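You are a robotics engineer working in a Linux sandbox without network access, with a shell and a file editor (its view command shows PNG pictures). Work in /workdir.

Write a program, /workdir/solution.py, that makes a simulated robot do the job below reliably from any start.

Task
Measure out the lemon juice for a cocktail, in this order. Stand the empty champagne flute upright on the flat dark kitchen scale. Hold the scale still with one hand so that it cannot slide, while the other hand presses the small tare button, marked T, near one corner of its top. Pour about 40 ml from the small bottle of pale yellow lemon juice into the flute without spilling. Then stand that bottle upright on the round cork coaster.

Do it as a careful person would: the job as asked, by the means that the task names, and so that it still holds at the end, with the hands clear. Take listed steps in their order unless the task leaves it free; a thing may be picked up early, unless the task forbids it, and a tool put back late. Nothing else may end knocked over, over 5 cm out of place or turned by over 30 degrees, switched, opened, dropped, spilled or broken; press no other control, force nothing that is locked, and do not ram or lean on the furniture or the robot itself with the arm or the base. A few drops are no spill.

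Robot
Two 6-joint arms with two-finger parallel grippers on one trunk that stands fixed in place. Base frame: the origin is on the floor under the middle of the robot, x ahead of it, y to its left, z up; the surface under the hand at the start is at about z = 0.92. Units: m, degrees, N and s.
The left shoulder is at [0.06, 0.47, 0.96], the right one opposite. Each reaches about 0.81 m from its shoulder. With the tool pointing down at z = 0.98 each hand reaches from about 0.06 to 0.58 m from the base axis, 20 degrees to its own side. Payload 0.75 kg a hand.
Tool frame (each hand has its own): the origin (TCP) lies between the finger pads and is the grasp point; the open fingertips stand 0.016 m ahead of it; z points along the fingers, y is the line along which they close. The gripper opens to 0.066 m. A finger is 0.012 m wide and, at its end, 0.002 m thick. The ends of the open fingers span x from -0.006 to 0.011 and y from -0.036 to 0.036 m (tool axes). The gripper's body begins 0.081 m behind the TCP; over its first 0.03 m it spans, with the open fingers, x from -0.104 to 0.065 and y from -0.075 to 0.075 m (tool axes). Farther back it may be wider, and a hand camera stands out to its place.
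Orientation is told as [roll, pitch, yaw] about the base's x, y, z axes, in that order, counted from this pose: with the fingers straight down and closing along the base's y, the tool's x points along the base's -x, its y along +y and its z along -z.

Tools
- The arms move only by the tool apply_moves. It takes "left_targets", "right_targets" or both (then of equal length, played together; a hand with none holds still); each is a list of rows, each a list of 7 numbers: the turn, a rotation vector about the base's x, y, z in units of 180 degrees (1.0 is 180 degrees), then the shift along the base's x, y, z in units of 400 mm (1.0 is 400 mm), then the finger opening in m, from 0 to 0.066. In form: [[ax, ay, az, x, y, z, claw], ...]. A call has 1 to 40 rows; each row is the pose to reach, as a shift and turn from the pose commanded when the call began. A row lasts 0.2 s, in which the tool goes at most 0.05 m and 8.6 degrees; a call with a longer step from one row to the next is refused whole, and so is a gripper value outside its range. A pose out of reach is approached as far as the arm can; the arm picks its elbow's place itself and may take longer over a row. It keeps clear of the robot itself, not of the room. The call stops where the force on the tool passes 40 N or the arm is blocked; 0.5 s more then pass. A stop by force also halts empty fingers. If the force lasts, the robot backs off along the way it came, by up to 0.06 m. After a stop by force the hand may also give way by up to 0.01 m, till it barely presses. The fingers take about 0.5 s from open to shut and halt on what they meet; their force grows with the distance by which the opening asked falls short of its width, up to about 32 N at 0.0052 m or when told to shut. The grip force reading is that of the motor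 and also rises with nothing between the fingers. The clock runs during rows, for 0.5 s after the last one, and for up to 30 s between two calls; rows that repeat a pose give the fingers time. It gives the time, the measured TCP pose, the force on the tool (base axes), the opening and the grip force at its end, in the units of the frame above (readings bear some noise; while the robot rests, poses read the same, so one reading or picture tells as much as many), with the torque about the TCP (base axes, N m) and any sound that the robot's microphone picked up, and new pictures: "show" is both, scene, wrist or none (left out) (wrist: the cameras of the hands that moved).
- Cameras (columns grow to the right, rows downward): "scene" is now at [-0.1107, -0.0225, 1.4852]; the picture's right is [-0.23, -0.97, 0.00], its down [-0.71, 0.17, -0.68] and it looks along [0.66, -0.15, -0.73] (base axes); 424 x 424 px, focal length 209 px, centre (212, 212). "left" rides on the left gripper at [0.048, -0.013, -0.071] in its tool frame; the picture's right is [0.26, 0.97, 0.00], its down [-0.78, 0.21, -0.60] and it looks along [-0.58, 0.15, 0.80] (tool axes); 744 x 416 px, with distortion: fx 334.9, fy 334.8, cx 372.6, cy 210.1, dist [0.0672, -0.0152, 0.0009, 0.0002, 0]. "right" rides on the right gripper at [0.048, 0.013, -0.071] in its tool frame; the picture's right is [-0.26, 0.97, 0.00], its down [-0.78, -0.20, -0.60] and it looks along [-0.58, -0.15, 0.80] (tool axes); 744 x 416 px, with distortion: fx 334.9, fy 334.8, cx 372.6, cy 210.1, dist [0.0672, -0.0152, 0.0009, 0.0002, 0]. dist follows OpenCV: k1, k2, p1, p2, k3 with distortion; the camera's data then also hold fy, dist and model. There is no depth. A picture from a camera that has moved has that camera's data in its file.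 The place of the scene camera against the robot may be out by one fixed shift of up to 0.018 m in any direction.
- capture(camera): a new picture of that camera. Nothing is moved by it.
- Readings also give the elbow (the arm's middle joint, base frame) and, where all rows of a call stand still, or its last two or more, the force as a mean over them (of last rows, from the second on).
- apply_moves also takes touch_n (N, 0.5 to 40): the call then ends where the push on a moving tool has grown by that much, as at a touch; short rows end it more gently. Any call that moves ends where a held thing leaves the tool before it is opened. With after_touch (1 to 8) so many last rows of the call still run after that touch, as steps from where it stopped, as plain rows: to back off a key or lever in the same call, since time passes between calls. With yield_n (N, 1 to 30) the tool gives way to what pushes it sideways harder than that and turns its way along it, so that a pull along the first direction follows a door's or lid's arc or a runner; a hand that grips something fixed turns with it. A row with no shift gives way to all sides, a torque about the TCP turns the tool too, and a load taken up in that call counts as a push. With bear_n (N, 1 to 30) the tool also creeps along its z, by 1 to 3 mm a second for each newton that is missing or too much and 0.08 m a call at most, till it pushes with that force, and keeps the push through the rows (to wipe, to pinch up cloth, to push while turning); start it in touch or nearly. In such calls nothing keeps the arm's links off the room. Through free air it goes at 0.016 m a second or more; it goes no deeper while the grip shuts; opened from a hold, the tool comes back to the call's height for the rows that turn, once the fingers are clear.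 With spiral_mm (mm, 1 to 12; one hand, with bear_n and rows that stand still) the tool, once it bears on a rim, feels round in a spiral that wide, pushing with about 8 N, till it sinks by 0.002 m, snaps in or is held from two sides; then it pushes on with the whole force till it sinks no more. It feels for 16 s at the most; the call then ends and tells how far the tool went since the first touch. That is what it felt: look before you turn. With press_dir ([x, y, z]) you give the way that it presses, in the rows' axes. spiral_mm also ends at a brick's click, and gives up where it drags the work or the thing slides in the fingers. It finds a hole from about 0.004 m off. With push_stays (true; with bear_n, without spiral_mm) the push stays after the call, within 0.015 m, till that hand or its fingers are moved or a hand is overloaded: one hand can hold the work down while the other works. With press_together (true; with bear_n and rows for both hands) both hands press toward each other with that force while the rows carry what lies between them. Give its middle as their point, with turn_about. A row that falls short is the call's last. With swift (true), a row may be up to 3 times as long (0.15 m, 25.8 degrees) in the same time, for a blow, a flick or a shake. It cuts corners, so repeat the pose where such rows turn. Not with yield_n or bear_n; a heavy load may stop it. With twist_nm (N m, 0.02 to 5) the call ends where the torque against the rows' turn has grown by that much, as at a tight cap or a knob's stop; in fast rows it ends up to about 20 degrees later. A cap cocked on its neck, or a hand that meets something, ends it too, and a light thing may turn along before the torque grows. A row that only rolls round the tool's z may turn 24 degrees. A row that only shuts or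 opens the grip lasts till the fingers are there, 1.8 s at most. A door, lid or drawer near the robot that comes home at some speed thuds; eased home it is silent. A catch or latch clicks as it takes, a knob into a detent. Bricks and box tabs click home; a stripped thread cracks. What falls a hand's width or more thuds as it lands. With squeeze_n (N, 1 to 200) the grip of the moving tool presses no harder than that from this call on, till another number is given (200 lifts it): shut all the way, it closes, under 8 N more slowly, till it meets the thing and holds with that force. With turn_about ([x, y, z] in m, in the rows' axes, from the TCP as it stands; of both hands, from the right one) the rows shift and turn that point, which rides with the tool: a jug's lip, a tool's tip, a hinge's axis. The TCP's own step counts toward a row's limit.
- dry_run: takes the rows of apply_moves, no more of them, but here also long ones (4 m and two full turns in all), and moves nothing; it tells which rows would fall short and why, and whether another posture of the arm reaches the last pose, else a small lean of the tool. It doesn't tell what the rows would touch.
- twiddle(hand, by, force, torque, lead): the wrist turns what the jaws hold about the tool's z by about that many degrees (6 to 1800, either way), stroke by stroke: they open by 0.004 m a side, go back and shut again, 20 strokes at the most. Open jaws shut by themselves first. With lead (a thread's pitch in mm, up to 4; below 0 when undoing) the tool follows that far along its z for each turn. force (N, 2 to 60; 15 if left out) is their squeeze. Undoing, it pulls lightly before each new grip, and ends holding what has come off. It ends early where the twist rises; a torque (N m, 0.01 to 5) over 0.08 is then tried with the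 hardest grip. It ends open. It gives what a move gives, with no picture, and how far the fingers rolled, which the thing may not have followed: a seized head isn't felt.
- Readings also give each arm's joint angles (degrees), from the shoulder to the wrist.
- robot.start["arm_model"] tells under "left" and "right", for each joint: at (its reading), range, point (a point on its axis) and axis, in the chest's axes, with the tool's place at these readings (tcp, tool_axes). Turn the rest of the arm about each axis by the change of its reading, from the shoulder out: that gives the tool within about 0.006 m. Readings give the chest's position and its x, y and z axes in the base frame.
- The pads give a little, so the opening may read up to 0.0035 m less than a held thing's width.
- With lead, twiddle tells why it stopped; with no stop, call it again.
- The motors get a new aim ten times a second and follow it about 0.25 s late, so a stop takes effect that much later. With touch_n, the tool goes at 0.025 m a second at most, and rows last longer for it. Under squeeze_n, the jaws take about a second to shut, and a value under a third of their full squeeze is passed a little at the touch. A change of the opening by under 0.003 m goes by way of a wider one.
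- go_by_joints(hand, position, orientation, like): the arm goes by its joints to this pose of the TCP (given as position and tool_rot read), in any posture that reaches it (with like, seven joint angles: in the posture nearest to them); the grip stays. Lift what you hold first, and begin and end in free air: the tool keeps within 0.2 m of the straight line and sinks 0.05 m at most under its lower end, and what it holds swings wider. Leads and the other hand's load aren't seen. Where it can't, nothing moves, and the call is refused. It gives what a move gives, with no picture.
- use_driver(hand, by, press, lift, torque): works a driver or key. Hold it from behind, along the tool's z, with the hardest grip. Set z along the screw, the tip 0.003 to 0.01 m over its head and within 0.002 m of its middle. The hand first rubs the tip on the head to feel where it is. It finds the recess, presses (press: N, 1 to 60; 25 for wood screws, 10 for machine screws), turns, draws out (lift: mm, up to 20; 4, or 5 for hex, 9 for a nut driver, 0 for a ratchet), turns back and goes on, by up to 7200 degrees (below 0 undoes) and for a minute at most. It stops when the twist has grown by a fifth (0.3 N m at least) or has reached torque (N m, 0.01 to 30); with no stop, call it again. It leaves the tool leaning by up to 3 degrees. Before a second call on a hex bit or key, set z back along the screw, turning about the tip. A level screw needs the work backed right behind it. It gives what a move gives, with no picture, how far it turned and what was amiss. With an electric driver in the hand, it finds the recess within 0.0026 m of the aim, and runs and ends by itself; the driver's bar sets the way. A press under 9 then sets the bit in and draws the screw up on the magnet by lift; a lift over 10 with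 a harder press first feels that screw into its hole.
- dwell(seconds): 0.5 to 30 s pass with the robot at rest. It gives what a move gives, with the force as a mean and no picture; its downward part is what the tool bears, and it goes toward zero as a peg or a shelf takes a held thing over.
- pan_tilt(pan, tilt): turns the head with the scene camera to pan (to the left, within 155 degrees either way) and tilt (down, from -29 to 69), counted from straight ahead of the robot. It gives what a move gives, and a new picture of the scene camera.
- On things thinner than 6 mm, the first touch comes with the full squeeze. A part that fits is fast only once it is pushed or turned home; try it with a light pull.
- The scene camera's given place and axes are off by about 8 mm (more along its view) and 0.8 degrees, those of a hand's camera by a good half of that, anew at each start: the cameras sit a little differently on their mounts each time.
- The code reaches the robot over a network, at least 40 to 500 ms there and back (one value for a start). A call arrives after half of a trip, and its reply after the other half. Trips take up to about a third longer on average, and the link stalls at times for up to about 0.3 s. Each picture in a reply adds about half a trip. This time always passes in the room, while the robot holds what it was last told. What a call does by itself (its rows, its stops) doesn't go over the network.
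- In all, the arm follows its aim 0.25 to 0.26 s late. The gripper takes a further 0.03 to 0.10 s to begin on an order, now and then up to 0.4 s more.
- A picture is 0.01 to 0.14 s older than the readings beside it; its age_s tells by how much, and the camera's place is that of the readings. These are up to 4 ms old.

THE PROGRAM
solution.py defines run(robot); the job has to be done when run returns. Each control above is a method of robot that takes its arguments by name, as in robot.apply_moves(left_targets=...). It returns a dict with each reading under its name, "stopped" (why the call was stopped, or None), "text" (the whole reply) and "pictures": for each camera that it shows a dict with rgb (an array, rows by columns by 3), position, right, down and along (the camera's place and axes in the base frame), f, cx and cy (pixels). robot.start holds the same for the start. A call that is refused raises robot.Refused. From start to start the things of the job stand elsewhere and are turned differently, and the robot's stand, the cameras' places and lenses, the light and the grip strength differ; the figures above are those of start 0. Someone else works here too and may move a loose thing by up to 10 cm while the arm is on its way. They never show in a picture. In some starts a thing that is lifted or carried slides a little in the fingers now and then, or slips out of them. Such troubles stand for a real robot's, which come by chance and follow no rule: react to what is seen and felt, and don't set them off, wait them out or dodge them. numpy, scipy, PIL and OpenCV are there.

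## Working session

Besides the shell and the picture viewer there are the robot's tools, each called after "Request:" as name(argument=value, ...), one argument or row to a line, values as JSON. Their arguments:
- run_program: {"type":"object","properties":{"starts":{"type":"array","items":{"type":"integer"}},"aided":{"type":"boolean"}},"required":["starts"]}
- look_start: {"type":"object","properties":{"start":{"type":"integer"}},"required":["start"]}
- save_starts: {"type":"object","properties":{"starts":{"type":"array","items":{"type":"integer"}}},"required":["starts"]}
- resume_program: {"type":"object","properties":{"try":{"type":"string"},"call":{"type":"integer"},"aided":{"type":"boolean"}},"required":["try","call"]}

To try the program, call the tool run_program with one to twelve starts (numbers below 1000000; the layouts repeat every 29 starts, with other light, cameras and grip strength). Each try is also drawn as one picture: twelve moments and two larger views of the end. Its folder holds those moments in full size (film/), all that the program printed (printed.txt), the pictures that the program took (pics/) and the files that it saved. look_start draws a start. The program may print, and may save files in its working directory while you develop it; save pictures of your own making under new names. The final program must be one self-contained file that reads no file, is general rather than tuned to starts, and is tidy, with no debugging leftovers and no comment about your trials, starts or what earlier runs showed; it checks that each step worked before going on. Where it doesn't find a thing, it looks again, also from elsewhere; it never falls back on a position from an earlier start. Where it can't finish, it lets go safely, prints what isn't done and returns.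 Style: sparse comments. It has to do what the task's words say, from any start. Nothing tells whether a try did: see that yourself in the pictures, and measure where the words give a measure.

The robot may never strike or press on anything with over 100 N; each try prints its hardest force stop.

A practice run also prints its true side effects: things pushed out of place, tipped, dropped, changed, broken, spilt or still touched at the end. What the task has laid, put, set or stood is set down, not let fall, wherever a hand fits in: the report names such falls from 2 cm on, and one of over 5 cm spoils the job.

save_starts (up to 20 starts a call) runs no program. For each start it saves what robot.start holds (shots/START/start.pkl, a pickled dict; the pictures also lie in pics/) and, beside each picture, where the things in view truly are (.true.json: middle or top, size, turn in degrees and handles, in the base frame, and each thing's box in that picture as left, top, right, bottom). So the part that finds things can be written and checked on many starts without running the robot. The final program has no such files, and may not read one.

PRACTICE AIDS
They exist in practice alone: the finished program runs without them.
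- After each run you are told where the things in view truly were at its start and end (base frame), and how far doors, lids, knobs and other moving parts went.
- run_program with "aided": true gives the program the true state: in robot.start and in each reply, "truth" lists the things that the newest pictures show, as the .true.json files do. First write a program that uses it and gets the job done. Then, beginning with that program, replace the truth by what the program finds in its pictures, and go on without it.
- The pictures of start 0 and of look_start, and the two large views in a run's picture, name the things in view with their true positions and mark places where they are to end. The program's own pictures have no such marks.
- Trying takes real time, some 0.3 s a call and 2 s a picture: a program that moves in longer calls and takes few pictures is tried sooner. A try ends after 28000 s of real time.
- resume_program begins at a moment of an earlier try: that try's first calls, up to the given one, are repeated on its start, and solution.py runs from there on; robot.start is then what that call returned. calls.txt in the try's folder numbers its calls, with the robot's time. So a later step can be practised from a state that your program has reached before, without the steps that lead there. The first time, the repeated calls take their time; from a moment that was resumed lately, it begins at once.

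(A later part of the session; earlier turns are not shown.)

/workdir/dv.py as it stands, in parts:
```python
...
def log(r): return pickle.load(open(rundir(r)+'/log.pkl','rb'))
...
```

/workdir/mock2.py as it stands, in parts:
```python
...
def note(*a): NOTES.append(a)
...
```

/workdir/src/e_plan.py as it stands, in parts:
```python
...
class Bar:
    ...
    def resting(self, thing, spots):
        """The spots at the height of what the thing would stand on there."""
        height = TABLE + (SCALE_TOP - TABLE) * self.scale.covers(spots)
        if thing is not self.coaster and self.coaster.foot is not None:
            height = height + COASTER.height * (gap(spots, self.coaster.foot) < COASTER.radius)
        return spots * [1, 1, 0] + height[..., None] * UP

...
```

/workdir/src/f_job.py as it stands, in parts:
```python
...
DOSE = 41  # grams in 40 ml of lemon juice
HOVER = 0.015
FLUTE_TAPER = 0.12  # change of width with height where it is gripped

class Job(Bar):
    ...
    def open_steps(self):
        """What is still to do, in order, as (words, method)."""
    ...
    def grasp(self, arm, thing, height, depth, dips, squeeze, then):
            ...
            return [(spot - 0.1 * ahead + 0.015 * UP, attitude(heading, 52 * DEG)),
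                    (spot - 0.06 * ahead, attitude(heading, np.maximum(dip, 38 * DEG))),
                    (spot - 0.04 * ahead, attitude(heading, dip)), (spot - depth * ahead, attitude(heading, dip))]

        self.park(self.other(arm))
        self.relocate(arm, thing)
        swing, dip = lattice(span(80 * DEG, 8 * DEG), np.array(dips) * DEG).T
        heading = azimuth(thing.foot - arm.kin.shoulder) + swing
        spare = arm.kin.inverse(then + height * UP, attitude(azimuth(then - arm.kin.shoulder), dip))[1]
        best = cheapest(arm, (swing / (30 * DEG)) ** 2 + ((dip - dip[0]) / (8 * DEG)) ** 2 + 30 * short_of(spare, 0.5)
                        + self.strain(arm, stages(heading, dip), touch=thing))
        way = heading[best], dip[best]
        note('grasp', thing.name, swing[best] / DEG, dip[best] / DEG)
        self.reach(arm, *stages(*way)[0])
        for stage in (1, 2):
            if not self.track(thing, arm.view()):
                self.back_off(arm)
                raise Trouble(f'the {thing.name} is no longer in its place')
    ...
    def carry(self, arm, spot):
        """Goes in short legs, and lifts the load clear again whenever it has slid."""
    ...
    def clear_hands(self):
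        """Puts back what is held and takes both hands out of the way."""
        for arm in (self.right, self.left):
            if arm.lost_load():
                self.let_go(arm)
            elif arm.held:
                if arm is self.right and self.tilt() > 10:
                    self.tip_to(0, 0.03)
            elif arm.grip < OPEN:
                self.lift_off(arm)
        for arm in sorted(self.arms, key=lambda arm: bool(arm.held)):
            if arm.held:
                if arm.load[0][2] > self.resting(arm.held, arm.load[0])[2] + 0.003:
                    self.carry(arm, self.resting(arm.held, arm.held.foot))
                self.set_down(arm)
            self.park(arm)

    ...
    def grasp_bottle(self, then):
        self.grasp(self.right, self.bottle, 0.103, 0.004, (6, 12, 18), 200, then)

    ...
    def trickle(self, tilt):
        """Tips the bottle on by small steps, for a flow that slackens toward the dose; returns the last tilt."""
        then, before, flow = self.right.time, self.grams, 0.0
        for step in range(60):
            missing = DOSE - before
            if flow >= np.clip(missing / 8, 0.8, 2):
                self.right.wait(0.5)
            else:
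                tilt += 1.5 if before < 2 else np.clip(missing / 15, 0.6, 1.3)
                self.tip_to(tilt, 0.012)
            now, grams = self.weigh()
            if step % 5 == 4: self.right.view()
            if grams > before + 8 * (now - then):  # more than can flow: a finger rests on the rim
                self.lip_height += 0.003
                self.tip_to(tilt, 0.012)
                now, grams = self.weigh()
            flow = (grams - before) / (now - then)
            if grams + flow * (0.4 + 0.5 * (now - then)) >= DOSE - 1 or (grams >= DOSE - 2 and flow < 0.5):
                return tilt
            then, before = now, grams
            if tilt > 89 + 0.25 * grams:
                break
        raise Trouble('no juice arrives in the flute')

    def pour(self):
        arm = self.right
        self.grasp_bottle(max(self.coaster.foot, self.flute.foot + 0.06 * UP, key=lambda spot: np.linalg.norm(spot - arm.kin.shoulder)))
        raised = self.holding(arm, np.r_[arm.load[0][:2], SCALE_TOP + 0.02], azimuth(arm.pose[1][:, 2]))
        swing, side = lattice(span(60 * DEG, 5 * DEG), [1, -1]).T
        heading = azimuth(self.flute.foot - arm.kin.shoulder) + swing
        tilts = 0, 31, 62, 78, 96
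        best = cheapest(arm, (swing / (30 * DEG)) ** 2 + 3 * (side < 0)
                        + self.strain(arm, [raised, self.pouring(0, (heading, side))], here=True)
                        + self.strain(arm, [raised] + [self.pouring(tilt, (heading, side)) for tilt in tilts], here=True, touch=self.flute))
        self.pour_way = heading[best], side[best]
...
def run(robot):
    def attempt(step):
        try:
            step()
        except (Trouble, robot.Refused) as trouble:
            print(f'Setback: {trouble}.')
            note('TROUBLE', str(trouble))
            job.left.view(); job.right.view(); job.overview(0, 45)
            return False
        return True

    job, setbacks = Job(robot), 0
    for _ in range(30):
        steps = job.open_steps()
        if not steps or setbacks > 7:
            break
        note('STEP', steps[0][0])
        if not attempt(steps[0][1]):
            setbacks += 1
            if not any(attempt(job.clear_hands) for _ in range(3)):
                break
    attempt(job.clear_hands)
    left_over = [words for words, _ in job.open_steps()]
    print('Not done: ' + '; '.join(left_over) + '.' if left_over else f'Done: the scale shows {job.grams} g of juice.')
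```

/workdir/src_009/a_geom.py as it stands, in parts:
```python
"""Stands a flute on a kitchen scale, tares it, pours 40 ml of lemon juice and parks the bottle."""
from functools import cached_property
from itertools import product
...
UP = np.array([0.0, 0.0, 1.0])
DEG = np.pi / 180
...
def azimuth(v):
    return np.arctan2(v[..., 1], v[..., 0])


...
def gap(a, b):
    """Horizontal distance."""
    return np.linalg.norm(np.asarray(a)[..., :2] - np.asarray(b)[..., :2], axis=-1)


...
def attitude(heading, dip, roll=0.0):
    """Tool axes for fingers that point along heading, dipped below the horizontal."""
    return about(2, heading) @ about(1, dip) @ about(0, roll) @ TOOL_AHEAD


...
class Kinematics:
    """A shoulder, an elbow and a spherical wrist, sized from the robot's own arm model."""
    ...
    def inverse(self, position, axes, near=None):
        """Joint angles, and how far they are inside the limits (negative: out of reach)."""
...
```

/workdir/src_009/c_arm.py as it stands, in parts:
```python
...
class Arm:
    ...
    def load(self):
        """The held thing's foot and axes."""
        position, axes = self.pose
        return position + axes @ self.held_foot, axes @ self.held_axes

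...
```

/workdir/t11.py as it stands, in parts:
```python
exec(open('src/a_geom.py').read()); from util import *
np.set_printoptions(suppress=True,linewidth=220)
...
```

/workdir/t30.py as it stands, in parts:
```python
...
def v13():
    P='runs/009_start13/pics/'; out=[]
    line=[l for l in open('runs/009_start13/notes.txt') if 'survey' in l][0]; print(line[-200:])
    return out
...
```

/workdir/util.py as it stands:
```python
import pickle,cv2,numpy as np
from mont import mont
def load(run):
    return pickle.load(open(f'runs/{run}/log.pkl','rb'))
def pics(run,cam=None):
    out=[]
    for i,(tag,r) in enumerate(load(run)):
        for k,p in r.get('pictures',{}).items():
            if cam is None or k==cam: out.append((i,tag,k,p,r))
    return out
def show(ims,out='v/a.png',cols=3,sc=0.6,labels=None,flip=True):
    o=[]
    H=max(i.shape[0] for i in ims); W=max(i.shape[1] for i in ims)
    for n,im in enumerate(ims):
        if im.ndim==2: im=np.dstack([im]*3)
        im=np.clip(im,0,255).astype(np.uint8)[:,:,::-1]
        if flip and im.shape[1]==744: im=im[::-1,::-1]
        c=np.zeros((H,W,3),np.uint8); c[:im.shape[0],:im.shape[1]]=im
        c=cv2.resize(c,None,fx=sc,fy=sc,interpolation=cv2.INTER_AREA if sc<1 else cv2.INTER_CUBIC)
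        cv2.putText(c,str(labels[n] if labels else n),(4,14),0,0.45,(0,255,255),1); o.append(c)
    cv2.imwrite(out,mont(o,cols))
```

Request:
run_program(
  starts=[13,6,14,15,19,24],
)

```text
start 13: the program ran to its end; ended at 340 s after 207 calls; force stops 0; side effects: none; picture: runs/010_start13/film.png
truly, at the start (base frame, m): champagne flute middle [0.533, 0.181, 0.991], turned -54.0 degrees; kitchen scale pan top [0.461, -0.089, 0.938], turned -81.0 degrees; kitchen scale middle [0.443, -0.092, 0.929], turned -81.0 degrees; lemon juice bottle middle [0.457, -0.365, 0.979], turned -118.0 degrees; coaster middle [0.653, -0.265, 0.923], turned -176.0 degrees; dial middle [0.585, 0.55, 0.968], turned to 0.0 degrees (shut 0.0, open 355.0); gin stopper middle [0.565, 0.395, 0.932], turned -90.0 degrees; kitchen timer middle [0.585, 0.55, 0.937], turned -90.0 degrees; bar spoon middle [0.545, -0.71, 0.924], turned -88.0 degrees
truly, at the end (base frame, m): champagne flute middle [0.46, -0.092, 1.009], turned -61.0 degrees; kitchen scale pan top [0.461, -0.089, 0.938], turned -81.0 degrees; kitchen scale middle [0.443, -0.092, 0.929], turned -81.0 degrees; kitchen scale tare button middle [0.366, -0.16, 0.939], slid to -0.0 (shut 0.0, open 0.002); lemon juice bottle middle [0.651, -0.267, 0.985], turned -126.0 degrees; coaster middle [0.653, -0.265, 0.923], turned -176.0 degrees; dial middle [0.585, 0.55, 0.968], turned to 0.0 degrees (shut 0.0, open 355.0); gin stopper middle [0.565, 0.395, 0.932], turned -90.0 degrees; kitchen timer middle [0.585, 0.55, 0.937], turned -90.0 degrees; bar spoon middle [0.545, -0.71, 0.924], turned -88.0 degrees
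truly, parts that move: dial turns from 0 (shut) to 355 (open) degrees: 0 at the start, 0 to 0 on the way, 0 at the end; kitchen scale tare button slides from 0 (shut) to 2 (open) mm: -0 at the start, -0 to 2 on the way, -0 at the end
Done: the scale shows 40 g of juice.
real s 521 robot s 340 views 78 MB 385

start 6: the program ran to its end; ended at 482 s after 222 calls; force stops 0; side effects: none; picture: runs/010_start6/film.png
truly, at the start (base frame, m): champagne flute middle [0.491, 0.26, 0.991], turned -90.0 degrees; kitchen scale pan top [0.458, 0.114, 0.938], turned -88.0 degrees; kitchen scale middle [0.44, 0.113, 0.929], turned -88.0 degrees; lemon juice bottle middle [0.455, -0.23, 0.979], turned 2.0 degrees; coaster middle [0.634, 0.014, 0.923], turned -4.0 degrees; bar spoon middle [0.595, -0.56, 0.924], turned -88.0 degrees; gin stopper middle [0.615, 0.545, 0.932], turned -90.0 degrees; dial middle [0.635, 0.7, 0.968], turned to 0.0 degrees (shut 0.0, open 355.0)
truly, at the end (base frame, m): champagne flute middle [0.461, 0.114, 1.009], turned -115.0 degrees; kitchen scale pan top [0.457, 0.115, 0.938], turned -87.0 degrees; kitchen scale middle [0.439, 0.114, 0.929], turned -87.0 degrees; kitchen scale tare button middle [0.356, 0.055, 0.939], slid to -0.0 (shut 0.0, open 0.002); lemon juice bottle middle [0.632, 0.014, 0.985], turned 8.0 degrees; coaster middle [0.634, 0.014, 0.923], turned -4.0 degrees; gin stopper middle [0.615, 0.545, 0.932], turned -90.0 degrees; bar spoon middle [0.595, -0.56, 0.924], turned -88.0 degrees; dial middle [0.635, 0.7, 0.968], turned to 0.0 degrees (shut 0.0, open 355.0)
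truly, parts that move: dial turns from 0 (shut) to 355 (open) degrees: 0 at the start, 0 to 0 on the way, 0 at the end; kitchen scale tare button slides from 0 (shut) to 2 (open) mm: -0 at the start, -0 to 2 on the way, -0 at the end
Done: the scale shows 44 g of juice.
real s 611 robot s 481 views 90 MB 397

start 14: the program ran to its end; ended at 160 s after 84 calls; force stops 0; side effects: flute is still touched; picture: runs/010_start14/film.png
truly, at the start (base frame, m): champagne flute middle [0.659, 0.152, 0.991], turned 178.0 degrees; kitchen scale pan top [0.518, 0.003, 0.938], turned -90.0 degrees; kitchen scale middle [0.5, 0.003, 0.929], turned -90.0 degrees; lemon juice bottle middle [0.45, -0.252, 0.979], turned 179.0 degrees; coaster middle [0.577, -0.207, 0.923], turned -14.0 degrees; gin stopper middle [0.565, 0.495, 0.932], turned -90.0 degrees; bar spoon middle [0.545, -0.61, 0.924], turned -88.0 degrees; dial middle [0.585, 0.65, 0.968], turned to 0.0 degrees (shut 0.0, open 355.0); kitchen timer middle [0.585, 0.65, 0.937], turned -90.0 degrees
truly, at the end (base frame, m): champagne flute middle [0.656, 0.154, 1.018], turned -179.0 degrees; kitchen scale pan top [0.518, 0.003, 0.938], turned -90.0 degrees; kitchen scale middle [0.5, 0.003, 0.929], turned -90.0 degrees; lemon juice bottle middle [0.45, -0.252, 0.979], turned 179.0 degrees; coaster middle [0.577, -0.207, 0.923], turned -14.0 degrees; lemon twist middle [0.747, 0.065, 0.941], turned -48.0 degrees; garnish plate middle [0.764, 0.109, 0.926], turned -90.0 degrees; Ivystill gin bottle middle [0.922, 0.08, 1.036], turned -84.0 degrees; cocktail shaker middle [0.875, -0.046, 1.008], turned -90.0 degrees; shaker cap middle [0.922, 0.36, 0.988], turned -90.0 degrees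; gallery tray middle [0.752, 0.462, 0.963], turned -90.0 degrees; strainer lid middle [0.922, 0.36, 0.958], turned -90.0 degrees; jigger middle [0.855, -0.127, 0.958], turned -90.0 degrees; bar spoon middle [0.545, -0.61, 0.924], turned -88.0 degrees; ice cup middle [0.8, 0.512, 0.964], turned -90.0 degrees
truly, parts that move: dial turns from 0 (shut) to 355 (open) degrees: 0 at the start, 0 to 0 on the way, 0 at the end; kitchen scale tare button slides from 0 (shut) to 2 (open) mm: -0 at the start, -0 to -0 on the way, -0 at the end
Setback: the left arm cannot reach far enough.
Setback: the left arm finds no free way.
Setback: the left arm finds no free way.
Setback: the left arm finds no free way.
Setback: the left arm finds no free way.
Not done: stand the flute on the scale; tare the scale; pour 40 ml of juice; stand the bottle on the coaster.
real s 218 robot s 160 views 46 MB 386

start 15: the program ran to its end; ended at 358 s after 206 calls; force stops 0; side effects: none; picture: runs/010_start15/film.png
truly, at the start (base frame, m): champagne flute middle [0.54, 0.204, 0.991], turned 89.0 degrees; kitchen scale pan top [0.453, -0.05, 0.938], turned -90.0 degrees; kitchen scale middle [0.435, -0.05, 0.929], turned -90.0 degrees; lemon juice bottle middle [0.438, -0.262, 0.979], turned -26.0 degrees; coaster middle [0.578, -0.225, 0.923], turned -68.0 degrees; dial middle [0.585, 0.55, 0.968], turned to 0.0 degrees (shut 0.0, open 355.0); gin stopper middle [0.565, 0.395, 0.932], turned -90.0 degrees; kitchen timer middle [0.585, 0.55, 0.937], turned -90.0 degrees; bar spoon middle [0.545, -0.71, 0.924], turned -88.0 degrees
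truly, at the end (base frame, m): champagne flute middle [0.452, -0.052, 1.009], turned 55.0 degrees; kitchen scale pan top [0.453, -0.05, 0.938], turned -90.0 degrees; kitchen scale middle [0.435, -0.05, 0.929], turned -90.0 degrees; kitchen scale tare button middle [0.348, -0.104, 0.939], slid to -0.0 (shut 0.0, open 0.002); lemon juice bottle middle [0.582, -0.224, 0.985], turned -43.0 degrees; coaster middle [0.578, -0.225, 0.923], turned -68.0 degrees; dial middle [0.585, 0.55, 0.968], turned to 0.0 degrees (shut 0.0, open 355.0); gin stopper middle [0.565, 0.395, 0.932], turned -90.0 degrees; kitchen timer middle [0.585, 0.55, 0.937], turned -90.0 degrees; bar spoon middle [0.545, -0.71, 0.924], turned -88.0 degrees
truly, parts that move: dial turns from 0 (shut) to 355 (open) degrees: 0 at the start, 0 to 0 on the way, 0 at the end; kitchen scale tare button slides from 0 (shut) to 2 (open) mm: -0 at the start, -0 to 2 on the way, -0 at the end
Done: the scale shows 40 g of juice.
real s 542 robot s 358 views 78 MB 385

start 19: the program ran to its end; ended at 366 s after 208 calls; force stops 0; side effects: none; picture: runs/010_start19/film.png
truly, at the start (base frame, m): champagne flute middle [0.63, 0.142, 0.991], turned 154.0 degrees; kitchen scale pan top [0.394, -0.05, 0.938], turned -49.0 degrees; kitchen scale middle [0.38, -0.062, 0.929], turned -49.0 degrees; lemon juice bottle middle [0.507, -0.383, 0.979], turned -166.0 degrees; coaster middle [0.657, -0.368, 0.923], turned 13.0 degrees; dial middle [0.585, 0.55, 0.968], turned to 0.0 degrees (shut 0.0, open 355.0); gin stopper middle [0.565, 0.395, 0.932], turned -90.0 degrees; kitchen timer middle [0.585, 0.55, 0.937], turned -90.0 degrees; bar spoon middle [0.545, -0.71, 0.924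], turned -88.0 degrees
truly, at the end (base frame, m): champagne flute middle [0.395, -0.05, 1.009], turned 116.0 degrees; kitchen scale pan top [0.393, -0.05, 0.938], turned -49.0 degrees; kitchen scale middle [0.38, -0.062, 0.929], turned -49.0 degrees; kitchen scale tare button middle [0.35, -0.159, 0.939], slid to -0.0 (shut 0.0, open 0.002); lemon juice bottle middle [0.651, -0.368, 0.985], turned -153.0 degrees; coaster middle [0.657, -0.368, 0.923], turned 13.0 degrees; dial middle [0.585, 0.55, 0.968], turned to 0.0 degrees (shut 0.0, open 355.0); gin stopper middle [0.565, 0.395, 0.932], turned -90.0 degrees; kitchen timer middle [0.585, 0.55, 0.937], turned -90.0 degrees; bar spoon middle [0.545, -0.71, 0.924], turned -88.0 degrees
truly, parts that move: dial turns from 0 (shut) to 355 (open) degrees: 0 at the start, 0 to 0 on the way, 0 at the end; kitchen scale tare button slides from 0 (shut) to 2 (open) mm: -0 at the start, -0 to 2 on the way, -0 at the end
Done: the scale shows 44 g of juice.
real s 539 robot s 366 views 80 MB 386

start 24: the program ran to its end; ended at 327 s after 204 calls; force stops 0; side effects: none; picture: runs/010_start24/film.png
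truly, at the start (base frame, m): champagne flute middle [0.537, 0.208, 0.991], turned -36.0 degrees; kitchen scale pan top [0.424, -0.05, 0.938], turned -90.0 degrees; kitchen scale middle [0.406, -0.05, 0.929], turned -90.0 degrees; lemon juice bottle middle [0.321, -0.352, 0.979], turned -82.0 degrees; coaster middle [0.613, -0.169, 0.923], turned 79.0 degrees; dial middle [0.585, 0.55, 0.968], turned to 0.0 degrees (shut 0.0, open 355.0); gin stopper middle [0.565, 0.395, 0.932], turned -90.0 degrees; kitchen timer middle [0.585, 0.55, 0.937], turned -90.0 degrees; bar spoon middle [0.545, -0.71, 0.924], turned -88.0 degrees
truly, at the end (base frame, m): champagne flute middle [0.425, -0.049, 1.009], turned -72.0 degrees; kitchen scale pan top [0.424, -0.05, 0.938], turned -90.0 degrees; kitchen scale middle [0.406, -0.05, 0.929], turned -90.0 degrees; kitchen scale tare button middle [0.32, -0.105, 0.939], slid to -0.0 (shut 0.0, open 0.002); lemon juice bottle middle [0.614, -0.167, 0.985], turned -116.0 degrees; coaster middle [0.613, -0.169, 0.923], turned 79.0 degrees; dial middle [0.585, 0.55, 0.968], turned to 0.0 degrees (shut 0.0, open 355.0); gin stopper middle [0.565, 0.395, 0.932], turned -90.0 degrees; kitchen timer middle [0.585, 0.55, 0.937], turned -90.0 degrees; bar spoon middle [0.545, -0.71, 0.924], turned -88.0 degrees
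truly, parts that move: dial turns from 0 (shut) to 355 (open) degrees: 0 at the start, 0 to 0 on the way, 0 at the end; kitchen scale tare button slides from 0 (shut) to 2 (open) mm: -0 at the start, -0 to 2 on the way, -0 at the end
Done: the scale shows 42 g of juice.
real s 492 robot s 327 views 79 MB 385
```

```bash
cd /workdir; grep -E "SLID|swing|TROUBLE|STOPPED|TEXT|OFF|set |grip |moved" runs/010_start*/notes.txt | sed 's|runs/010_||; s|/notes.txt||' | cut -c1-170; for s in 6 13 15 19 24; do echo == $s; grep "weigh" runs/010_start$s/notes.txt | awk '{printf "%s:%s:%s  ", $1,$4,$5}'; echo; done
```

```text
start13: 128.9 v26 grip 0.0487 [0. -0.0005 0.1001]
start13: 151.0 v30 swing -2.0 0.002 -0.002 0.3331 0.3331
start13: 153.6 v30 set [0.4664 -0.0913 0.9382] 0.938 0.0487
start13: 236.5 v40 grip 0.0199 [-0.0029 -0.0013 0.1028]
start13: 320.8 v73 set [0.6617 -0.261 0.9304] 0.926 0.0198
start14: 135.5 v26 grip 0.0493 [0.0011 -0.0005 0.1016]
start14: 143.8 v28 SLID 0.0317 0.0455
start14: 143.8 v30 TROUBLE the left arm cannot reach far enough
start14: 150.5 v33 TROUBLE the left arm finds no free way
start14: 152.7 v36 TROUBLE the left arm finds no free way
start14: 155.1 v39 TROUBLE the left arm finds no free way
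start14: 157.4 v42 TROUBLE the left arm finds no free way
start15: 133.3 v26 grip 0.0491 [-0.0011 -0.0004 0.0985]
start15: 156.9 v30 swing 0. 0.006 0. 0.345 0.345
start15: 160.2 v30 set [0.4494 -0.0578 0.9383] 0.938 0.0491
start15: 247.3 v40 grip 0.02 [-0.0015 -0.0027 0.1035]
start15: 337.6 v73 set [0.5769 -0.2273 0.9263] 0.926 0.0199
start19: 131.6 v26 grip 0.0493 [-0. -0.001 0.1009]
start19: 155.6 v30 swing 2.0 0. 0.002 0.2476 0.2476
start19: 158.8 v30 set [0.3944 -0.0497 0.9393] 0.938 0.0493
start19: 251.0 v40 grip 0.0201 [-0.0044 0.0015 0.1068]
start19: 345.4 v75 set [0.6605 -0.3615 0.9282] 0.926 0.018
start24: 118.7 v26 grip 0.0492 [-0.0002 -0.0011 0.1006]
start24: 138.1 v30 swing 2.0 0.004 0. 0.2896 0.2896
start24: 141.3 v30 set [0.4273 -0.0507 0.9367] 0.938 0.0492
start24: 223.6 v40 grip 0.02 [-0.0023 -0.0026 0.1037]
start24: 307.5 v74 set [0.617 -0.1629 0.9326] 0.926 0.019
start6: 224.3 v41 grip 0.0497 [0.0008 -0.0006 0.0987]
start6: 244.9 v45 swing 0. 0.002 0. 0.3146 0.3146
start6: 249.4 v45 set [0.4696 0.1134 0.9383] 0.938 0.0497
start6: 355.8 v55 grip 0.0189 [-0.0043 -0.0011 0.1033]
start6: 457.5 v85 set [0.643 0.0194 0.9266] 0.926 0.0184
== 6
380.8:0:69.6  382.8:0:71.1  384.9:0:72.8  386.9:0:74.4  388.9:0:76.4  391.6:0:77.7  393.6:3:79.4  395.6:9:80.7  397.7:14:80.8  399.9:17:80.9  402.8:19:81.6  404.7:23:82.9  406.8:26:83.0  408.9:30:84.3  411.1:34:84.3  414.1:36:84.4  416.0:37:85.0  417.9:38:85.5  419.7:41:86.0  425.8:44:71.9  
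== 13
257.9:0:70.3  259.1:0:71.6  260.1:0:73.3  261.3:0:74.8  262.4:0:76.2  263.8:0:77.8  264.8:3:79.8  266.1:7:79.8  267.3:10:79.8  268.6:13:79.8  270.1:14:79.8  271.0:17:80.7  272.3:18:80.8  273.3:20:82.3  274.6:24:82.3  276.0:27:82.3  277.4:28:82.3  278.5:29:82.7  279.5:30:83.8  280.5:32:85.0  281.9:37:84.9  286.6:40:71.2  
== 15
269.5:0:69.7  270.9:0:71.8  272.2:0:73.1  273.8:0:74.8  275.0:0:76.0  276.7:0:77.4  278.2:3:79.4  279.7:8:79.5  281.3:10:79.5  282.5:12:80.7  284.1:16:81.5  285.6:20:81.5  287.1:21:81.5  288.6:24:83.4  290.2:28:83.5  292.0:31:83.5  293.5:32:83.5  294.9:33:83.9  296.2:34:84.5  297.7:36:85.0  299.6:39:84.9  304.6:40:71.6  
== 19
273.8:0:70.3  275.2:0:71.1  276.7:0:73.1  278.2:0:74.8  279.5:0:76.0  281.0:0:77.6  282.5:0:79.1  283.8:3:80.7  285.3:8:80.7  286.9:11:80.7  288.5:12:82.1  289.8:16:83.5  291.3:21:83.6  292.9:25:83.6  294.4:26:83.7  296.1:27:84.6  297.4:30:85.3  298.9:34:85.7  300.5:36:85.7  302.0:37:85.7  303.6:38:86.0  304.9:39:87.0  306.2:42:87.1  311.4:44:73.0  
== 24
247.0:0:70.2  247.9:0:72.0  248.8:0:73.3  249.8:0:74.8  250.7:0:76.3  252.0:0:77.9  252.9:4:79.2  254.2:10:79.9  255.4:13:79.9  256.7:16:79.9  258.0:17:80.0  259.2:18:81.1  260.1:21:81.7  261.4:24:81.7  262.6:26:81.6  264.1:28:83.3  265.1:31:83.8  266.3:34:83.9  267.6:37:83.9  268.8:38:84.0  270.2:39:84.0  271.2:40:84.8  275.8:42:71.0  
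```

```bash
cd /workdir && tail -32 runs/010_start14/notes.txt | cut -c1-180
```

```text
   0.0 v-1 STEP find the scale
   1.3 v0 guess [0.513 0.009 0.938] -92.0 0.5192
  58.7 v14 survey [0.5034 0.0025 0.938] -89.9 [0.9898 3.3 1.7 5.5 3.7 2.5 1.1366 1.7 1.1971 1.481 2.8 2.3 3.5 0.6751] (0.8698 0.9249 0.8833 0.9202 0.9349 0.9357 0.8578 0.8248 0.937
  58.7 v14 STEP find the flute, the bottle and the coaster
  83.0 v15 seek coaster [0.5805 -0.2075 0.92] [0.8157]
  86.0 v16 seek coaster [0.581 -0.207 0.92] [0.8048 0.7653]
  89.3 v17 seek bottle [0.4525 -0.253 0.92] [0.4615]
  93.1 v18 seek bottle [0.4525 -0.253 0.92] [0.4615 0.531]
 105.3 v21 seek flute [0.665 0.1505 0.92] [0.4791]
 108.6 v22 seek flute [0.664 0.1505 0.92] [0.4769 0.4256]
 113.9 v23 head [0.018 0.004 0.] 0.7451
 113.9 v23 STEP stand the flute on the scale
 118.2 v24 track flute [0.664 0.1505 0.92] [0. 0. 0.] 0.4358 rival 0.4358 0.
 118.2 v24 grasp flute 0. 45.0
 121.1 v25 track flute [0.661 0.1515 0.92] [-0.003 0.001 0.] 0.3971 rival 0.3971 0.
 123.7 v26 track flute [0.66 0.1525 0.92] [-0.0025 0.0015 0.] 0.4512 rival 0.4512 0.
 135.5 v26 grip 0.0493 [0.0011 -0.0005 0.1016]
 135.5 v27 carry 0. 0.03 0.
 141.1 v28 scale [0.5022 0.0021 0.9384] [-0.0011 -0.0003 0.0004] -90.1 0.6781
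 141.1 v28 grams 0
 141.1 v28 carry 0. 0.03 0.
 143.8 v28 SLID 0.0317 0.0455
 143.8 v30 TROUBLE the left arm cannot reach far enough
 150.5 v33 TROUBLE the left arm finds no free way
 152.7 v36 TROUBLE the left arm finds no free way
 155.1 v39 TROUBLE the left arm finds no free way
 157.4 v42 TROUBLE the left arm finds no free way
```

```bash
cd /workdir && python3 dv.py 010_start14 26-31 3 .62; python3 - <<'E'
from dv import *
for k,t,x in log('010_start14'):
    if k=='call' and 125<t<152: print(t,x[0],x[1],x[2].get('left_position'),x[2].get('left_tool_rot'),x[2].get('left_width'),x[2].get('left_finger_force'),x[2].get('left_ft_force'))
    if k=='call' and 143<t<143.9: print(x[2]['text'][:900])
E
```

```text
126.0 apply_moves {} [0.6238, 0.1712, 1.0169] [2.0, -44.1, -30.7] 0.0661 0.1 [-20.4, 9.8, -5.6]
128.4 apply_moves {} [0.6606, 0.1536, 1.0153] [1.7, -43.5, -30.4] 0.0661 0.1 [-27.0, 11.8, -7.4]
129.9 apply_moves {} [0.6597, 0.1519, 1.011] [1.7, -43.5, -30.6] 0.0661 0.1 [24.2, -13.1, 5.2]
131.2 apply_moves {} [0.6595, 0.152, 1.0108] [1.8, -43.4, -30.8] 0.0661 0.0 [22.2, -12.0, 0.7]
132.5 apply_moves {} [0.6603, 0.1527, 1.0151] [2.2, -43.7, -31.1] 0.0661 0.0 [2.6, -0.3, -6.5]
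135.5 apply_moves {'squeeze_n': 20} [0.6604, 0.1522, 1.018] [2.6, -44.1, -31.4] 0.0493 17.8 [6.9, -3.8, -0.4]
135.5 capture {'camera': 'left'} None None None None None
141.1 apply_moves {} [0.6603, 0.1521, 1.0201] [2.6, -44.2, -31.4] 0.0493 17.2 [7.9, -3.4, -3.6]
141.1 capture {'camera': 'right'} None None None None None
143.8 apply_moves {} [0.6582, 0.1536, 1.0722] [2.8, -44.6, -31.5] 0.0455 15.9 [-28.6, 14.6, -12.6]
t: 143.8
left_position: [0.6582, 0.1536, 1.0722]
left_tool_rot: [2.8, -44.6, -31.5]
left_ft_force: [-28.6, 14.6, -12.6]
left_ft_torque: [-0.14, -0.33, 0.03]
left_width: 0.0455
left_finger_force: 15.9
left_joint angles: [28.0, 41.9, 0.0, 34.4, -0.5, 59.0, -2.3]
left_elbow: [0.2724, 0.357, 1.1436]
right_position: [0.3982, -0.1012, 1.0411]
right_tool_rot: [4.6, -32.6, 53.7]
right_ft_force: [1.2, -0.4, 5.5]
right_ft_torque: [-0.22, 0.28, 0.14]
right_width: 0.0658
right_finger_force: 0.0
right_joint angles: [43.5, 7.7, 0.0, 90.1, 12.8, 51.5, -16.9]
right_elbow: [0.1312, -0.399, 1.2474]
left joints allow a turn about the tool's z of: [170.0, -170.0]
chest position: [0.0001, 0.0001, 0.96]
chest axes: [[1.0, 0.0, 0.0], [0.0, 1.0, 0.0], [0.0, 0.0, 1.0]]
head pan, tilt: [-0.1, 45.0]
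143.8 capture {'camera': 'left'} None None None None None
taken
143.8 capture {'camera': 'right'} None None None None None
taken
143.8 capture {'camera': 'left'} None None None None None
taken
143.8 capture {'camera': 'right'} None None None None None
taken
146.2 pan_tilt {'pan': 0, 'tilt': 45} [0.6585, 0.1534, 1.0726] [2.8, -44.7, -31.5] 0.0455 16.1 [-24.1, 13.0, -10.1]
150.5 apply_moves {} [0.6586, 0.1531, 1.0727] [2.8, -44.7, -31.5] 0.0455 15.9 [-19.3, 9.7, -7.7]
150.5 capture {'camera': 'left'} None None None None None
150.5 capture {'camera': 'right'} None None None None None
```

View /workdir/v/a.png

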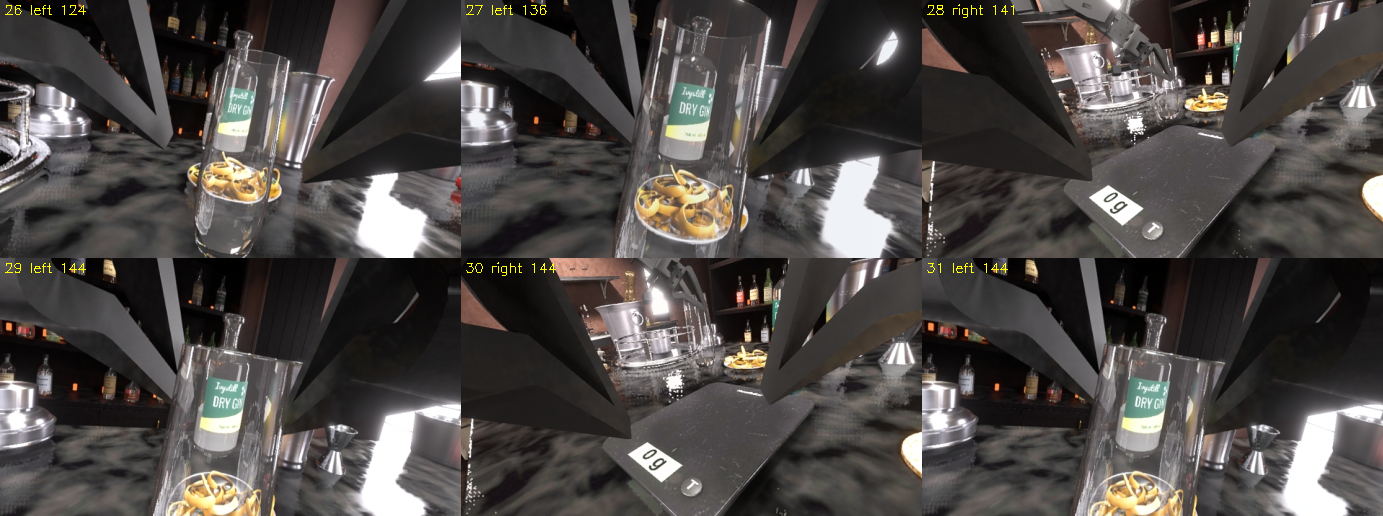

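```bash
cd /workdir && sed -n 1,40p runs/010_start6/notes.txt | cut -c1-200; python3 - <<'E'
from dv import *
st=pickle.load(open('shots/14/start.pkl','rb')); k=Kinematics(st,'left'); print(k.upper,k.fore,k.hand)
for dip in(45,38,30,22):
    print(dip,[round(float(k.inverse(np.array([.66,.152,1.02+h]),attitude(azimuth(np.array([.66,.152,0])-k.shoulder),dip*DEG))[1]),2) for h in(0,.05,.08)])
import collections
for r in sorted(glob.glob('runs/010*')):
    F=[(round(float(np.linalg.norm(x[2][a+'_ft_force']))),a[0],round(t)) for kk,t,x in log(r) if kk=='call' and 'left_ft_force' in x[2] for a in('left','right')]
    print(r,sorted(F)[-5:])
E
```

```text
   0.0 v-1 STEP find the scale
   1.4 v0 guess [0.438 0.117 0.938] -88.0 0.6025
  67.1 v14 survey [0.445 0.1137 0.938] -87.7 [0.96 1.0068 1.1603 1.4181 1.1406 1.8 0.7233 16.0 5.5 2.8 17.3 3.4 4.0 8.3] (0.8608 0.8966 0.9121 0.8969 0.9299 0.7944 0.8511 0.4646 0.9031 0.912 0.7449 0.
  77.3 v15 guess [0.438 0.117 0.938] -88.0 0.6273
 145.6 v29 survey [0.4468 0.1155 0.938] -87.2 [0.4709 2.7 1.3872 1.3882 1.5 1.9 0.6144 1.9 2.1 2.7 2.6 1.365 2.7 2.7] (0.8695 0.902 0.9287 0.8667 0.909 0.7782 0.891 0.8468 0.9281 0.9417 0.9268 0.9357 
 145.6 v29 STEP find the flute, the bottle and the coaster
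 167.2 v30 seek coaster [0.6425 0.0185 0.92] [0.9469]
 170.5 v31 seek coaster [0.6425 0.0185 0.92] [0.9469 0.9327]
 175.8 v32 seek bottle [0.4655 -0.228 0.92] [0.602]
 180.9 v33 seek bottle [0.4655 -0.227 0.92] [0.592 0.5739]
 195.7 v36 seek flute [0.497 0.2625 0.92] [0.48]
 199.7 v37 seek flute [0.4965 0.2625 0.92] [0.479 0.4799]
 205.6 v38 head [-0.0065 0. 0.] 0.6739
 205.6 v38 STEP stand the flute on the scale
 208.9 v39 track flute [0.5005 0.263 0.92] [0.004 0.0005 0.] 0.537 rival 0.537 0.
 208.9 v39 grasp flute 0. 45.0
 212.8 v40 track flute [0.5055 0.26 0.92] [0.009 -0.0035 0.] 0.5141 rival 0.5141 0.
 216.0 v41 track flute [0.4955 0.263 0.92] [-0.001 0. 0.] 0.5246 rival 0.5246 0.
 224.3 v41 grip 0.0497 [0.0008 -0.0006 0.0987]
 224.3 v42 carry 0. 0.03 0.
 231.3 v43 scale [0.4468 0.115 0.9384] [0.0001 -0.0005 0.0004] -87.4 0.7347
 231.3 v43 grams 0
 231.3 v43 carry -10.0 0.03 0.
 244.9 v45 swing 0. 0.002 0. 0.3146 0.3146
 244.9 v45 scale [0.4469 0.1149 0.9379] [0.0001 -0.0001 -0.0001] -87.5 0.6259
 249.4 v45 set [0.4696 0.1134 0.9383] 0.938 0.0497
 266.3 v47 scale [0.447 0.1153 0.9377] [0.0001 0.0004 -0.0003] -87.2 0.7638
 266.3 v47 grams 115
 266.3 v47 track flute [0.4716 0.1149 0.938] [0.002 0.0015 0.] 0.435 rival 0.435 0.
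 266.3 v47 STEP tare the scale
 266.3 v47 hover left -15.0 60.0
 281.7 v48 scale [0.4468 0.1151 0.9381] [-0.0002 -0.0002 0.0001] -87.5 0.6836
 281.7 v48 grams 115
 292.1 v48 press [0.0018 -0.0011 0.0003]
 295.2 v50 scale [0.4469 0.1158 0.9374] [0.0002 0.0007 -0.0006] -87.2 0.6859
 295.2 v50 grams 115
 295.2 v50 hover right 15.0 45.0
 312.3 v50 press [-0.0002 -0.0004 -0.002]
 329.0 v52 scale [0.4464 0.1163 0.937] [-0.0005 0.0005 -0.001] -87.0 0.7209
 329.0 v52 grams 0
0.30588097358286276 0.29994214442121997 0.19970493233768666
45 [0.47, 0.18, -0.02]
38 [0.6, 0.52, 0.32]
30 [0.65, 0.68, 0.68]
22 [0.67, 0.71, 0.73]
runs/010_start13 [(27, 'r', 39), (28, 'r', 335), (30, 'l', 146), (30, 'l', 154), (32, 'l', 151)]
runs/010_start14 [(30, 'l', 22), (30, 'l', 128), (31, 'r', 36), (31, 'r', 86), (34, 'l', 144)]
runs/010_start15 [(30, 'r', 53), (31, 'l', 25), (31, 'l', 152), (31, 'r', 43), (33, 'l', 22)]
runs/010_start19 [(32, 'l', 140), (34, 'l', 14), (34, 'l', 117), (34, 'l', 194), (35, 'l', 23)]
runs/010_start24 [(27, 'l', 136), (27, 'r', 322), (28, 'l', 175), (30, 'l', 173), (32, 'l', 21)]
runs/010_start6 [(29, 'r', 449), (30, 'r', 471), (32, 'r', 59), (32, 'r', 136), (33, 'r', 170)]
```

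```bash
cd /workdir && python3 - <<'E'
def sub(path, old, new):
    s=open(path).read(); assert s.count(old)==1, (path, old, s.count(old)); open(path,'w').write(s.replace(old,new))
F='src/f_job.py'
sub(F,'FLUTE_TAPER = 0.12','FLUTE_TAPER = 0.13')
sub(F,'''        spare = arm.kin.inverse(then + height * UP, attitude(azimuth(then - arm.kin.shoulder), dip))[1]
''','''        spare = np.minimum(arm.kin.inverse(thing.foot + (height + 0.085) * UP, attitude(heading, dip))[1],
                           arm.kin.inverse(then + (height + 0.06) * UP, attitude(azimuth(then - arm.kin.shoulder), dip))[1])
''')
sub(F,'''self.grasp_bottle(max(self.coaster.foot, self.flute.foot + 0.06 * UP, key=lambda spot: np.linalg.norm(spot - arm.kin.shoulder)))''',
'''self.grasp_bottle(max(self.coaster.foot, self.flute.foot, key=lambda spot: gap(spot, arm.kin.shoulder)))''')
sub(F,'''                if arm.load[0][2] > self.resting(arm.held, arm.load[0])[2] + 0.003:
                    self.carry(arm, self.resting(arm.held, arm.held.foot))
''','''                if gap(arm.load[0], arm.held.foot) > 0.015:
                    with suppress(Trouble):
                        self.carry(arm, self.resting(arm.held, arm.held.foot))
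''')
sub('src/a_geom.py','from functools','from contextlib import suppress\nfrom functools')
sub(F,'or (grams >= DOSE - 2 and flow < 0.5):','or (grams >= DOSE - 3 and flow < 0.8):')
s=open(F).read(); a=s.index('    job, setbacks = Job(robot), 0'); b=s.index('    attempt(job.clear_hands)\n    left_over')
s=s[:a]+'''    job, setbacks = Job(robot), []
    for _ in range(30):
        steps = job.open_steps()
        if not steps or setbacks.count(steps[0]) > 3:
            break
        note('STEP', steps[0][0])
        if not attempt(steps[0][1]):
            setbacks.append(steps[0])
            if not any(attempt(job.clear_hands) for _ in range(3)):
                break
'''+s[b:]
open(F,'w').write(s)
E
./build.sh && (timeout 550 python3 mock2.py 0 $(seq 0 14) > m1.txt & timeout 550 python3 mock2.py 0 $(seq 15 28) > m2.txt; wait); cat m1.txt m2.txt | grep -v "^Done" | sed "s/'//g; s/\.0\b//g" | cut -c1-200
```

```text
0 t 337 calls 236 pics 80 cpu 17 jump 11 [(grasp, -16, 30), (carry, -10, 0.03, 0), (carry, -10, 0.03, 0), (hover, -15, 60), (hover, 0, 50), (grasp, -32, 6), (pour, -25, 1), (carry, -10, 0.03, 0)]
1 t 325 calls 236 pics 82 cpu 19 jump 11 [(grasp, 0, 45), (carry, 0, 0.03, 0), (carry, 0, 0.03, 0), (hover, -7.5, 60), (hover, 30, 45), (grasp, -40, 6), (pour, -25, 1), (carry, -10, 0.03, 0)]
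2 t 335 calls 233 pics 79 cpu 19 jump 11 [(grasp, 0, 45), (carry, 0, 0.03, 0), (carry, -10, 0.03, 0), (hover, -15, 55), (hover, -22.5, 45), (grasp, -24, 6), (pour, -20, 1), (carry, -20, 0.03, 0)]
3 t 346 calls 241 pics 83 cpu 20 jump 11 [(grasp, 16, 38), (carry, 0, 0.03, 0), (carry, -10, 0.03, 0), (hover, -15, 60), (hover, 15, 45), (grasp, 24, 6), (pour, 20, -1), (carry, 10, 0.03, 0.1)]
4 t 328 calls 238 pics 83 cpu 19 jump 11 [(grasp, 0, 45), (carry, 0, 0.03, 0), (carry, 0, 0.03, 0), (hover, -15, 60), (hover, 22.5, 45), (grasp, 32, 6), (pour, 20, -1), (carry, 10, 0.03, 0.05)]
5 t 354 calls 254 pics 86 cpu 19 jump 11 [(grasp, 0, 45), (carry, 0, 0.03, 0), (carry, -10, 0.03, 0), (hover, 7.5, 60), (hover, 45, 65), (grasp, 24, 6), (pour, 25, -1), (carry, 10, 0.03, 0.05)]
6 t 329 calls 228 pics 79 cpu 19 jump 11 [(grasp, 0, 45), (carry, 0, 0.03, 0), (carry, -10, 0.03, 0), (hover, -15, 60), (hover, 15, 45), (grasp, -24, 6), (pour, -20, 1), (carry, -20, 0.03, 0)]
7 t 351 calls 242 pics 79 cpu 19 jump 11 [(grasp, -8, 38), (carry, 0, 0.03, 0), (carry, -10, 0.03, 0), (hover, -7.5, 60), (hover, 30, 50), (grasp, 32, 6), (pour, 15, -1), (carry, 20, 0.03, 0.05)]
8 t 346 calls 244 pics 83 cpu 19 jump 11 [(grasp, 0, 45), (carry, 0, 0.03, 0), (carry, -10, 0.03, 0), (hover, -7.5, 60), (hover, 22.5, 50), (grasp, 32, 6), (pour, 20, -1), (carry, 20, 0.03, 0.1)]
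9 t 352 calls 243 pics 80 cpu 18 jump 11 [(grasp, 0, 45), (carry, 0, 0.03, 0), (carry, -20, 0.03, 0), (hover, -15, 60), (hover, 15, 45), (grasp, 24, 6), (pour, 25, -1), (carry, 20, 0.03, 0.1)]
10 t 351 calls 241 pics 79 cpu 19 jump 11 [(grasp, 0, 45), (carry, 0, 0.03, 0), (carry, 0, 0.03, 0), (hover, -15, 60), (hover, 15, 45), (grasp, 24, 6), (pour, 20, -1), (carry, 20, 0.03, 0.1)]
11 t 345 calls 240 pics 82 cpu 21 jump 11 [(grasp, -16, 30), (carry, 0, 0.03, 0), (carry, -10, 0.03, 0), (hover, -15, 60), (hover, 15, 45), (grasp, 24, 6), (pour, 25, -1), (carry, 20, 0.03, 0.15)]
12 t 349 calls 239 pics 79 cpu 20 jump 11 [(grasp, 0, 45), (carry, 0, 0.03, 0), (carry, -20, 0.03, 0), (hover, -15, 60), (hover, -45, 45), (grasp, 24, 6), (pour, 20, -1), (carry, 10, 0.03, 0.05)]
13 t 340 calls 241 pics 82 cpu 21 jump 11 [(grasp, 16, 30), (carry, 0, 0.03, 0), (carry, -10, 0.03, 0), (hover, -15, 60), (hover, 22.5, 45), (grasp, 32, 6), (pour, 30, -1), (carry, 10, 0.03, 0.1)]
14 t 335 calls 236 pics 83 cpu 21 jump 11 [(grasp, -16, 30), (carry, -10, 0.03, 0), (carry, -20, 0.03, 0), (hover, -15, 60), (hover, 15, 45), (grasp, -24, 6), (pour, -20, 1), (carry, -10, 0.03, 0)]
15 t 319 calls 223 pics 76 cpu 18 jump 11 [(grasp, 16, 38), (carry, 0, 0.03, 0), (carry, 0, 0.03, 0), (hover, -15, 60), (hover, 15, 45), (grasp, -24, 6), (pour, -20, 1), (carry, -10, 0.03, 0)]
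16 t 343 calls 240 pics 83 cpu 18 jump 11 [(grasp, 0, 38), (carry, 0, 0.03, 0), (carry, -10, 0.03, 0), (hover, -15, 60), (hover, 15, 45), (grasp, 24, 6), (pour, 20, -1), (carry, 10, 0.03, 0.05)]
17 t 339 calls 235 pics 79 cpu 19 jump 11 [(grasp, 0, 45), (carry, 0, 0.03, 0), (carry, -10, 0.03, 0), (hover, -15, 60), (hover, 15, 45), (grasp, -24, 6), (pour, -20, 1), (carry, -20, 0.03, 0)]
18 t 350 calls 248 pics 83 cpu 18 jump 11 [(grasp, 0, 45), (carry, 0, 0.03, 0), (carry, -10, 0.03, 0), (hover, -15, 60), (hover, 15, 45), (grasp, 32, 6), (pour, 20, -1), (carry, 10, 0.03, 0.1)]
19 t 341 calls 235 pics 76 cpu 18 jump 11 [(grasp, 8, 38), (carry, 0, 0.03, 0), (carry, -10, 0.03, 0), (hover, 7.5, 55), (hover, 30, 50), (grasp, -24, 6), (pour, -20, 1), (carry, -10, 0.03, 0)]
20 t 336 calls 237 pics 83 cpu 18 jump 11 [(grasp, 0, 45), (carry, 0, 0.03, 0), (carry, -20, 0.03, 0), (hover, -15, 60), (hover, 15, 55), (grasp, -24, 6), (pour, -20, 1), (carry, -10, 0.03, 0)]
21 t 349 calls 247 pics 83 cpu 21 jump 11 [(grasp, 0, 45), (carry, 0, 0.03, 0), (carry, -10, 0.03, 0), (hover, -15, 60), (hover, 15, 45), (grasp, 32, 6), (pour, 15, -1), (carry, 20, 0.03, 0.05)]
22 t 335 calls 239 pics 83 cpu 17 jump 11 [(grasp, -16, 38), (carry, 0, 0.03, 0), (carry, -10, 0.03, 0), (hover, -15, 60), (hover, -30, 50), (grasp, 24, 6), (pour, 20, -1), (carry, 10, 0.03, 0.05)]
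23 t 330 calls 234 pics 83 cpu 16 jump 11 [(grasp, 0, 45), (carry, 0, 0.03, 0), (carry, -10, 0.03, 0), (hover, -15, 60), (hover, 15, 45), (grasp, -32, 6), (pour, -20, 1), (carry, -20, 0.03, 0)]
24 t 335 calls 236 pics 79 cpu 20 jump 11 [(grasp, 0, 45), (carry, 0, 0.03, 0), (carry, 0, 0.03, 0), (hover, -15, 60), (hover, 22.5, 45), (grasp, 48, 6), (pour, 30, -1), (carry, 10, 0.03, 0.1)]
25 t 343 calls 241 pics 83 cpu 18 jump 11 [(grasp, 0, 45), (carry, 0, 0.03, 0), (carry, -10, 0.03, 0), (hover, -15, 60), (hover, 15, 50), (grasp, -24, 6), (pour, -20, 1), (carry, -20, 0.03, 0)]
26 t 346 calls 243 pics 83 cpu 20 jump 11 [(grasp, 0, 45), (carry, 0, 0.03, 0), (carry, -10, 0.03, 0), (hover, -7.5, 60), (hover, 30, 50), (grasp, 40, 6), (pour, 20, -1), (carry, 10, 0.03, 0.1)]
27 t 348 calls 246 pics 83 cpu 21 jump 11 [(grasp, 8, 38), (carry, 0, 0.03, 0), (carry, 0, 0.03, 0), (hover, -15, 60), (hover, 15, 45), (grasp, -24, 6), (pour, -20, 1), (carry, -20, 0.03, 0)]
28 t 344 calls 243 pics 83 cpu 21 jump 11 [(grasp, 0, 45), (carry, 0, 0.03, 0), (carry, 0, 0.03, 0), (hover, -15, 60), (hover, 22.5, 45), (grasp, 40, 6), (pour, 20, -1), (carry, 10, 0.03, 0.05)]
```

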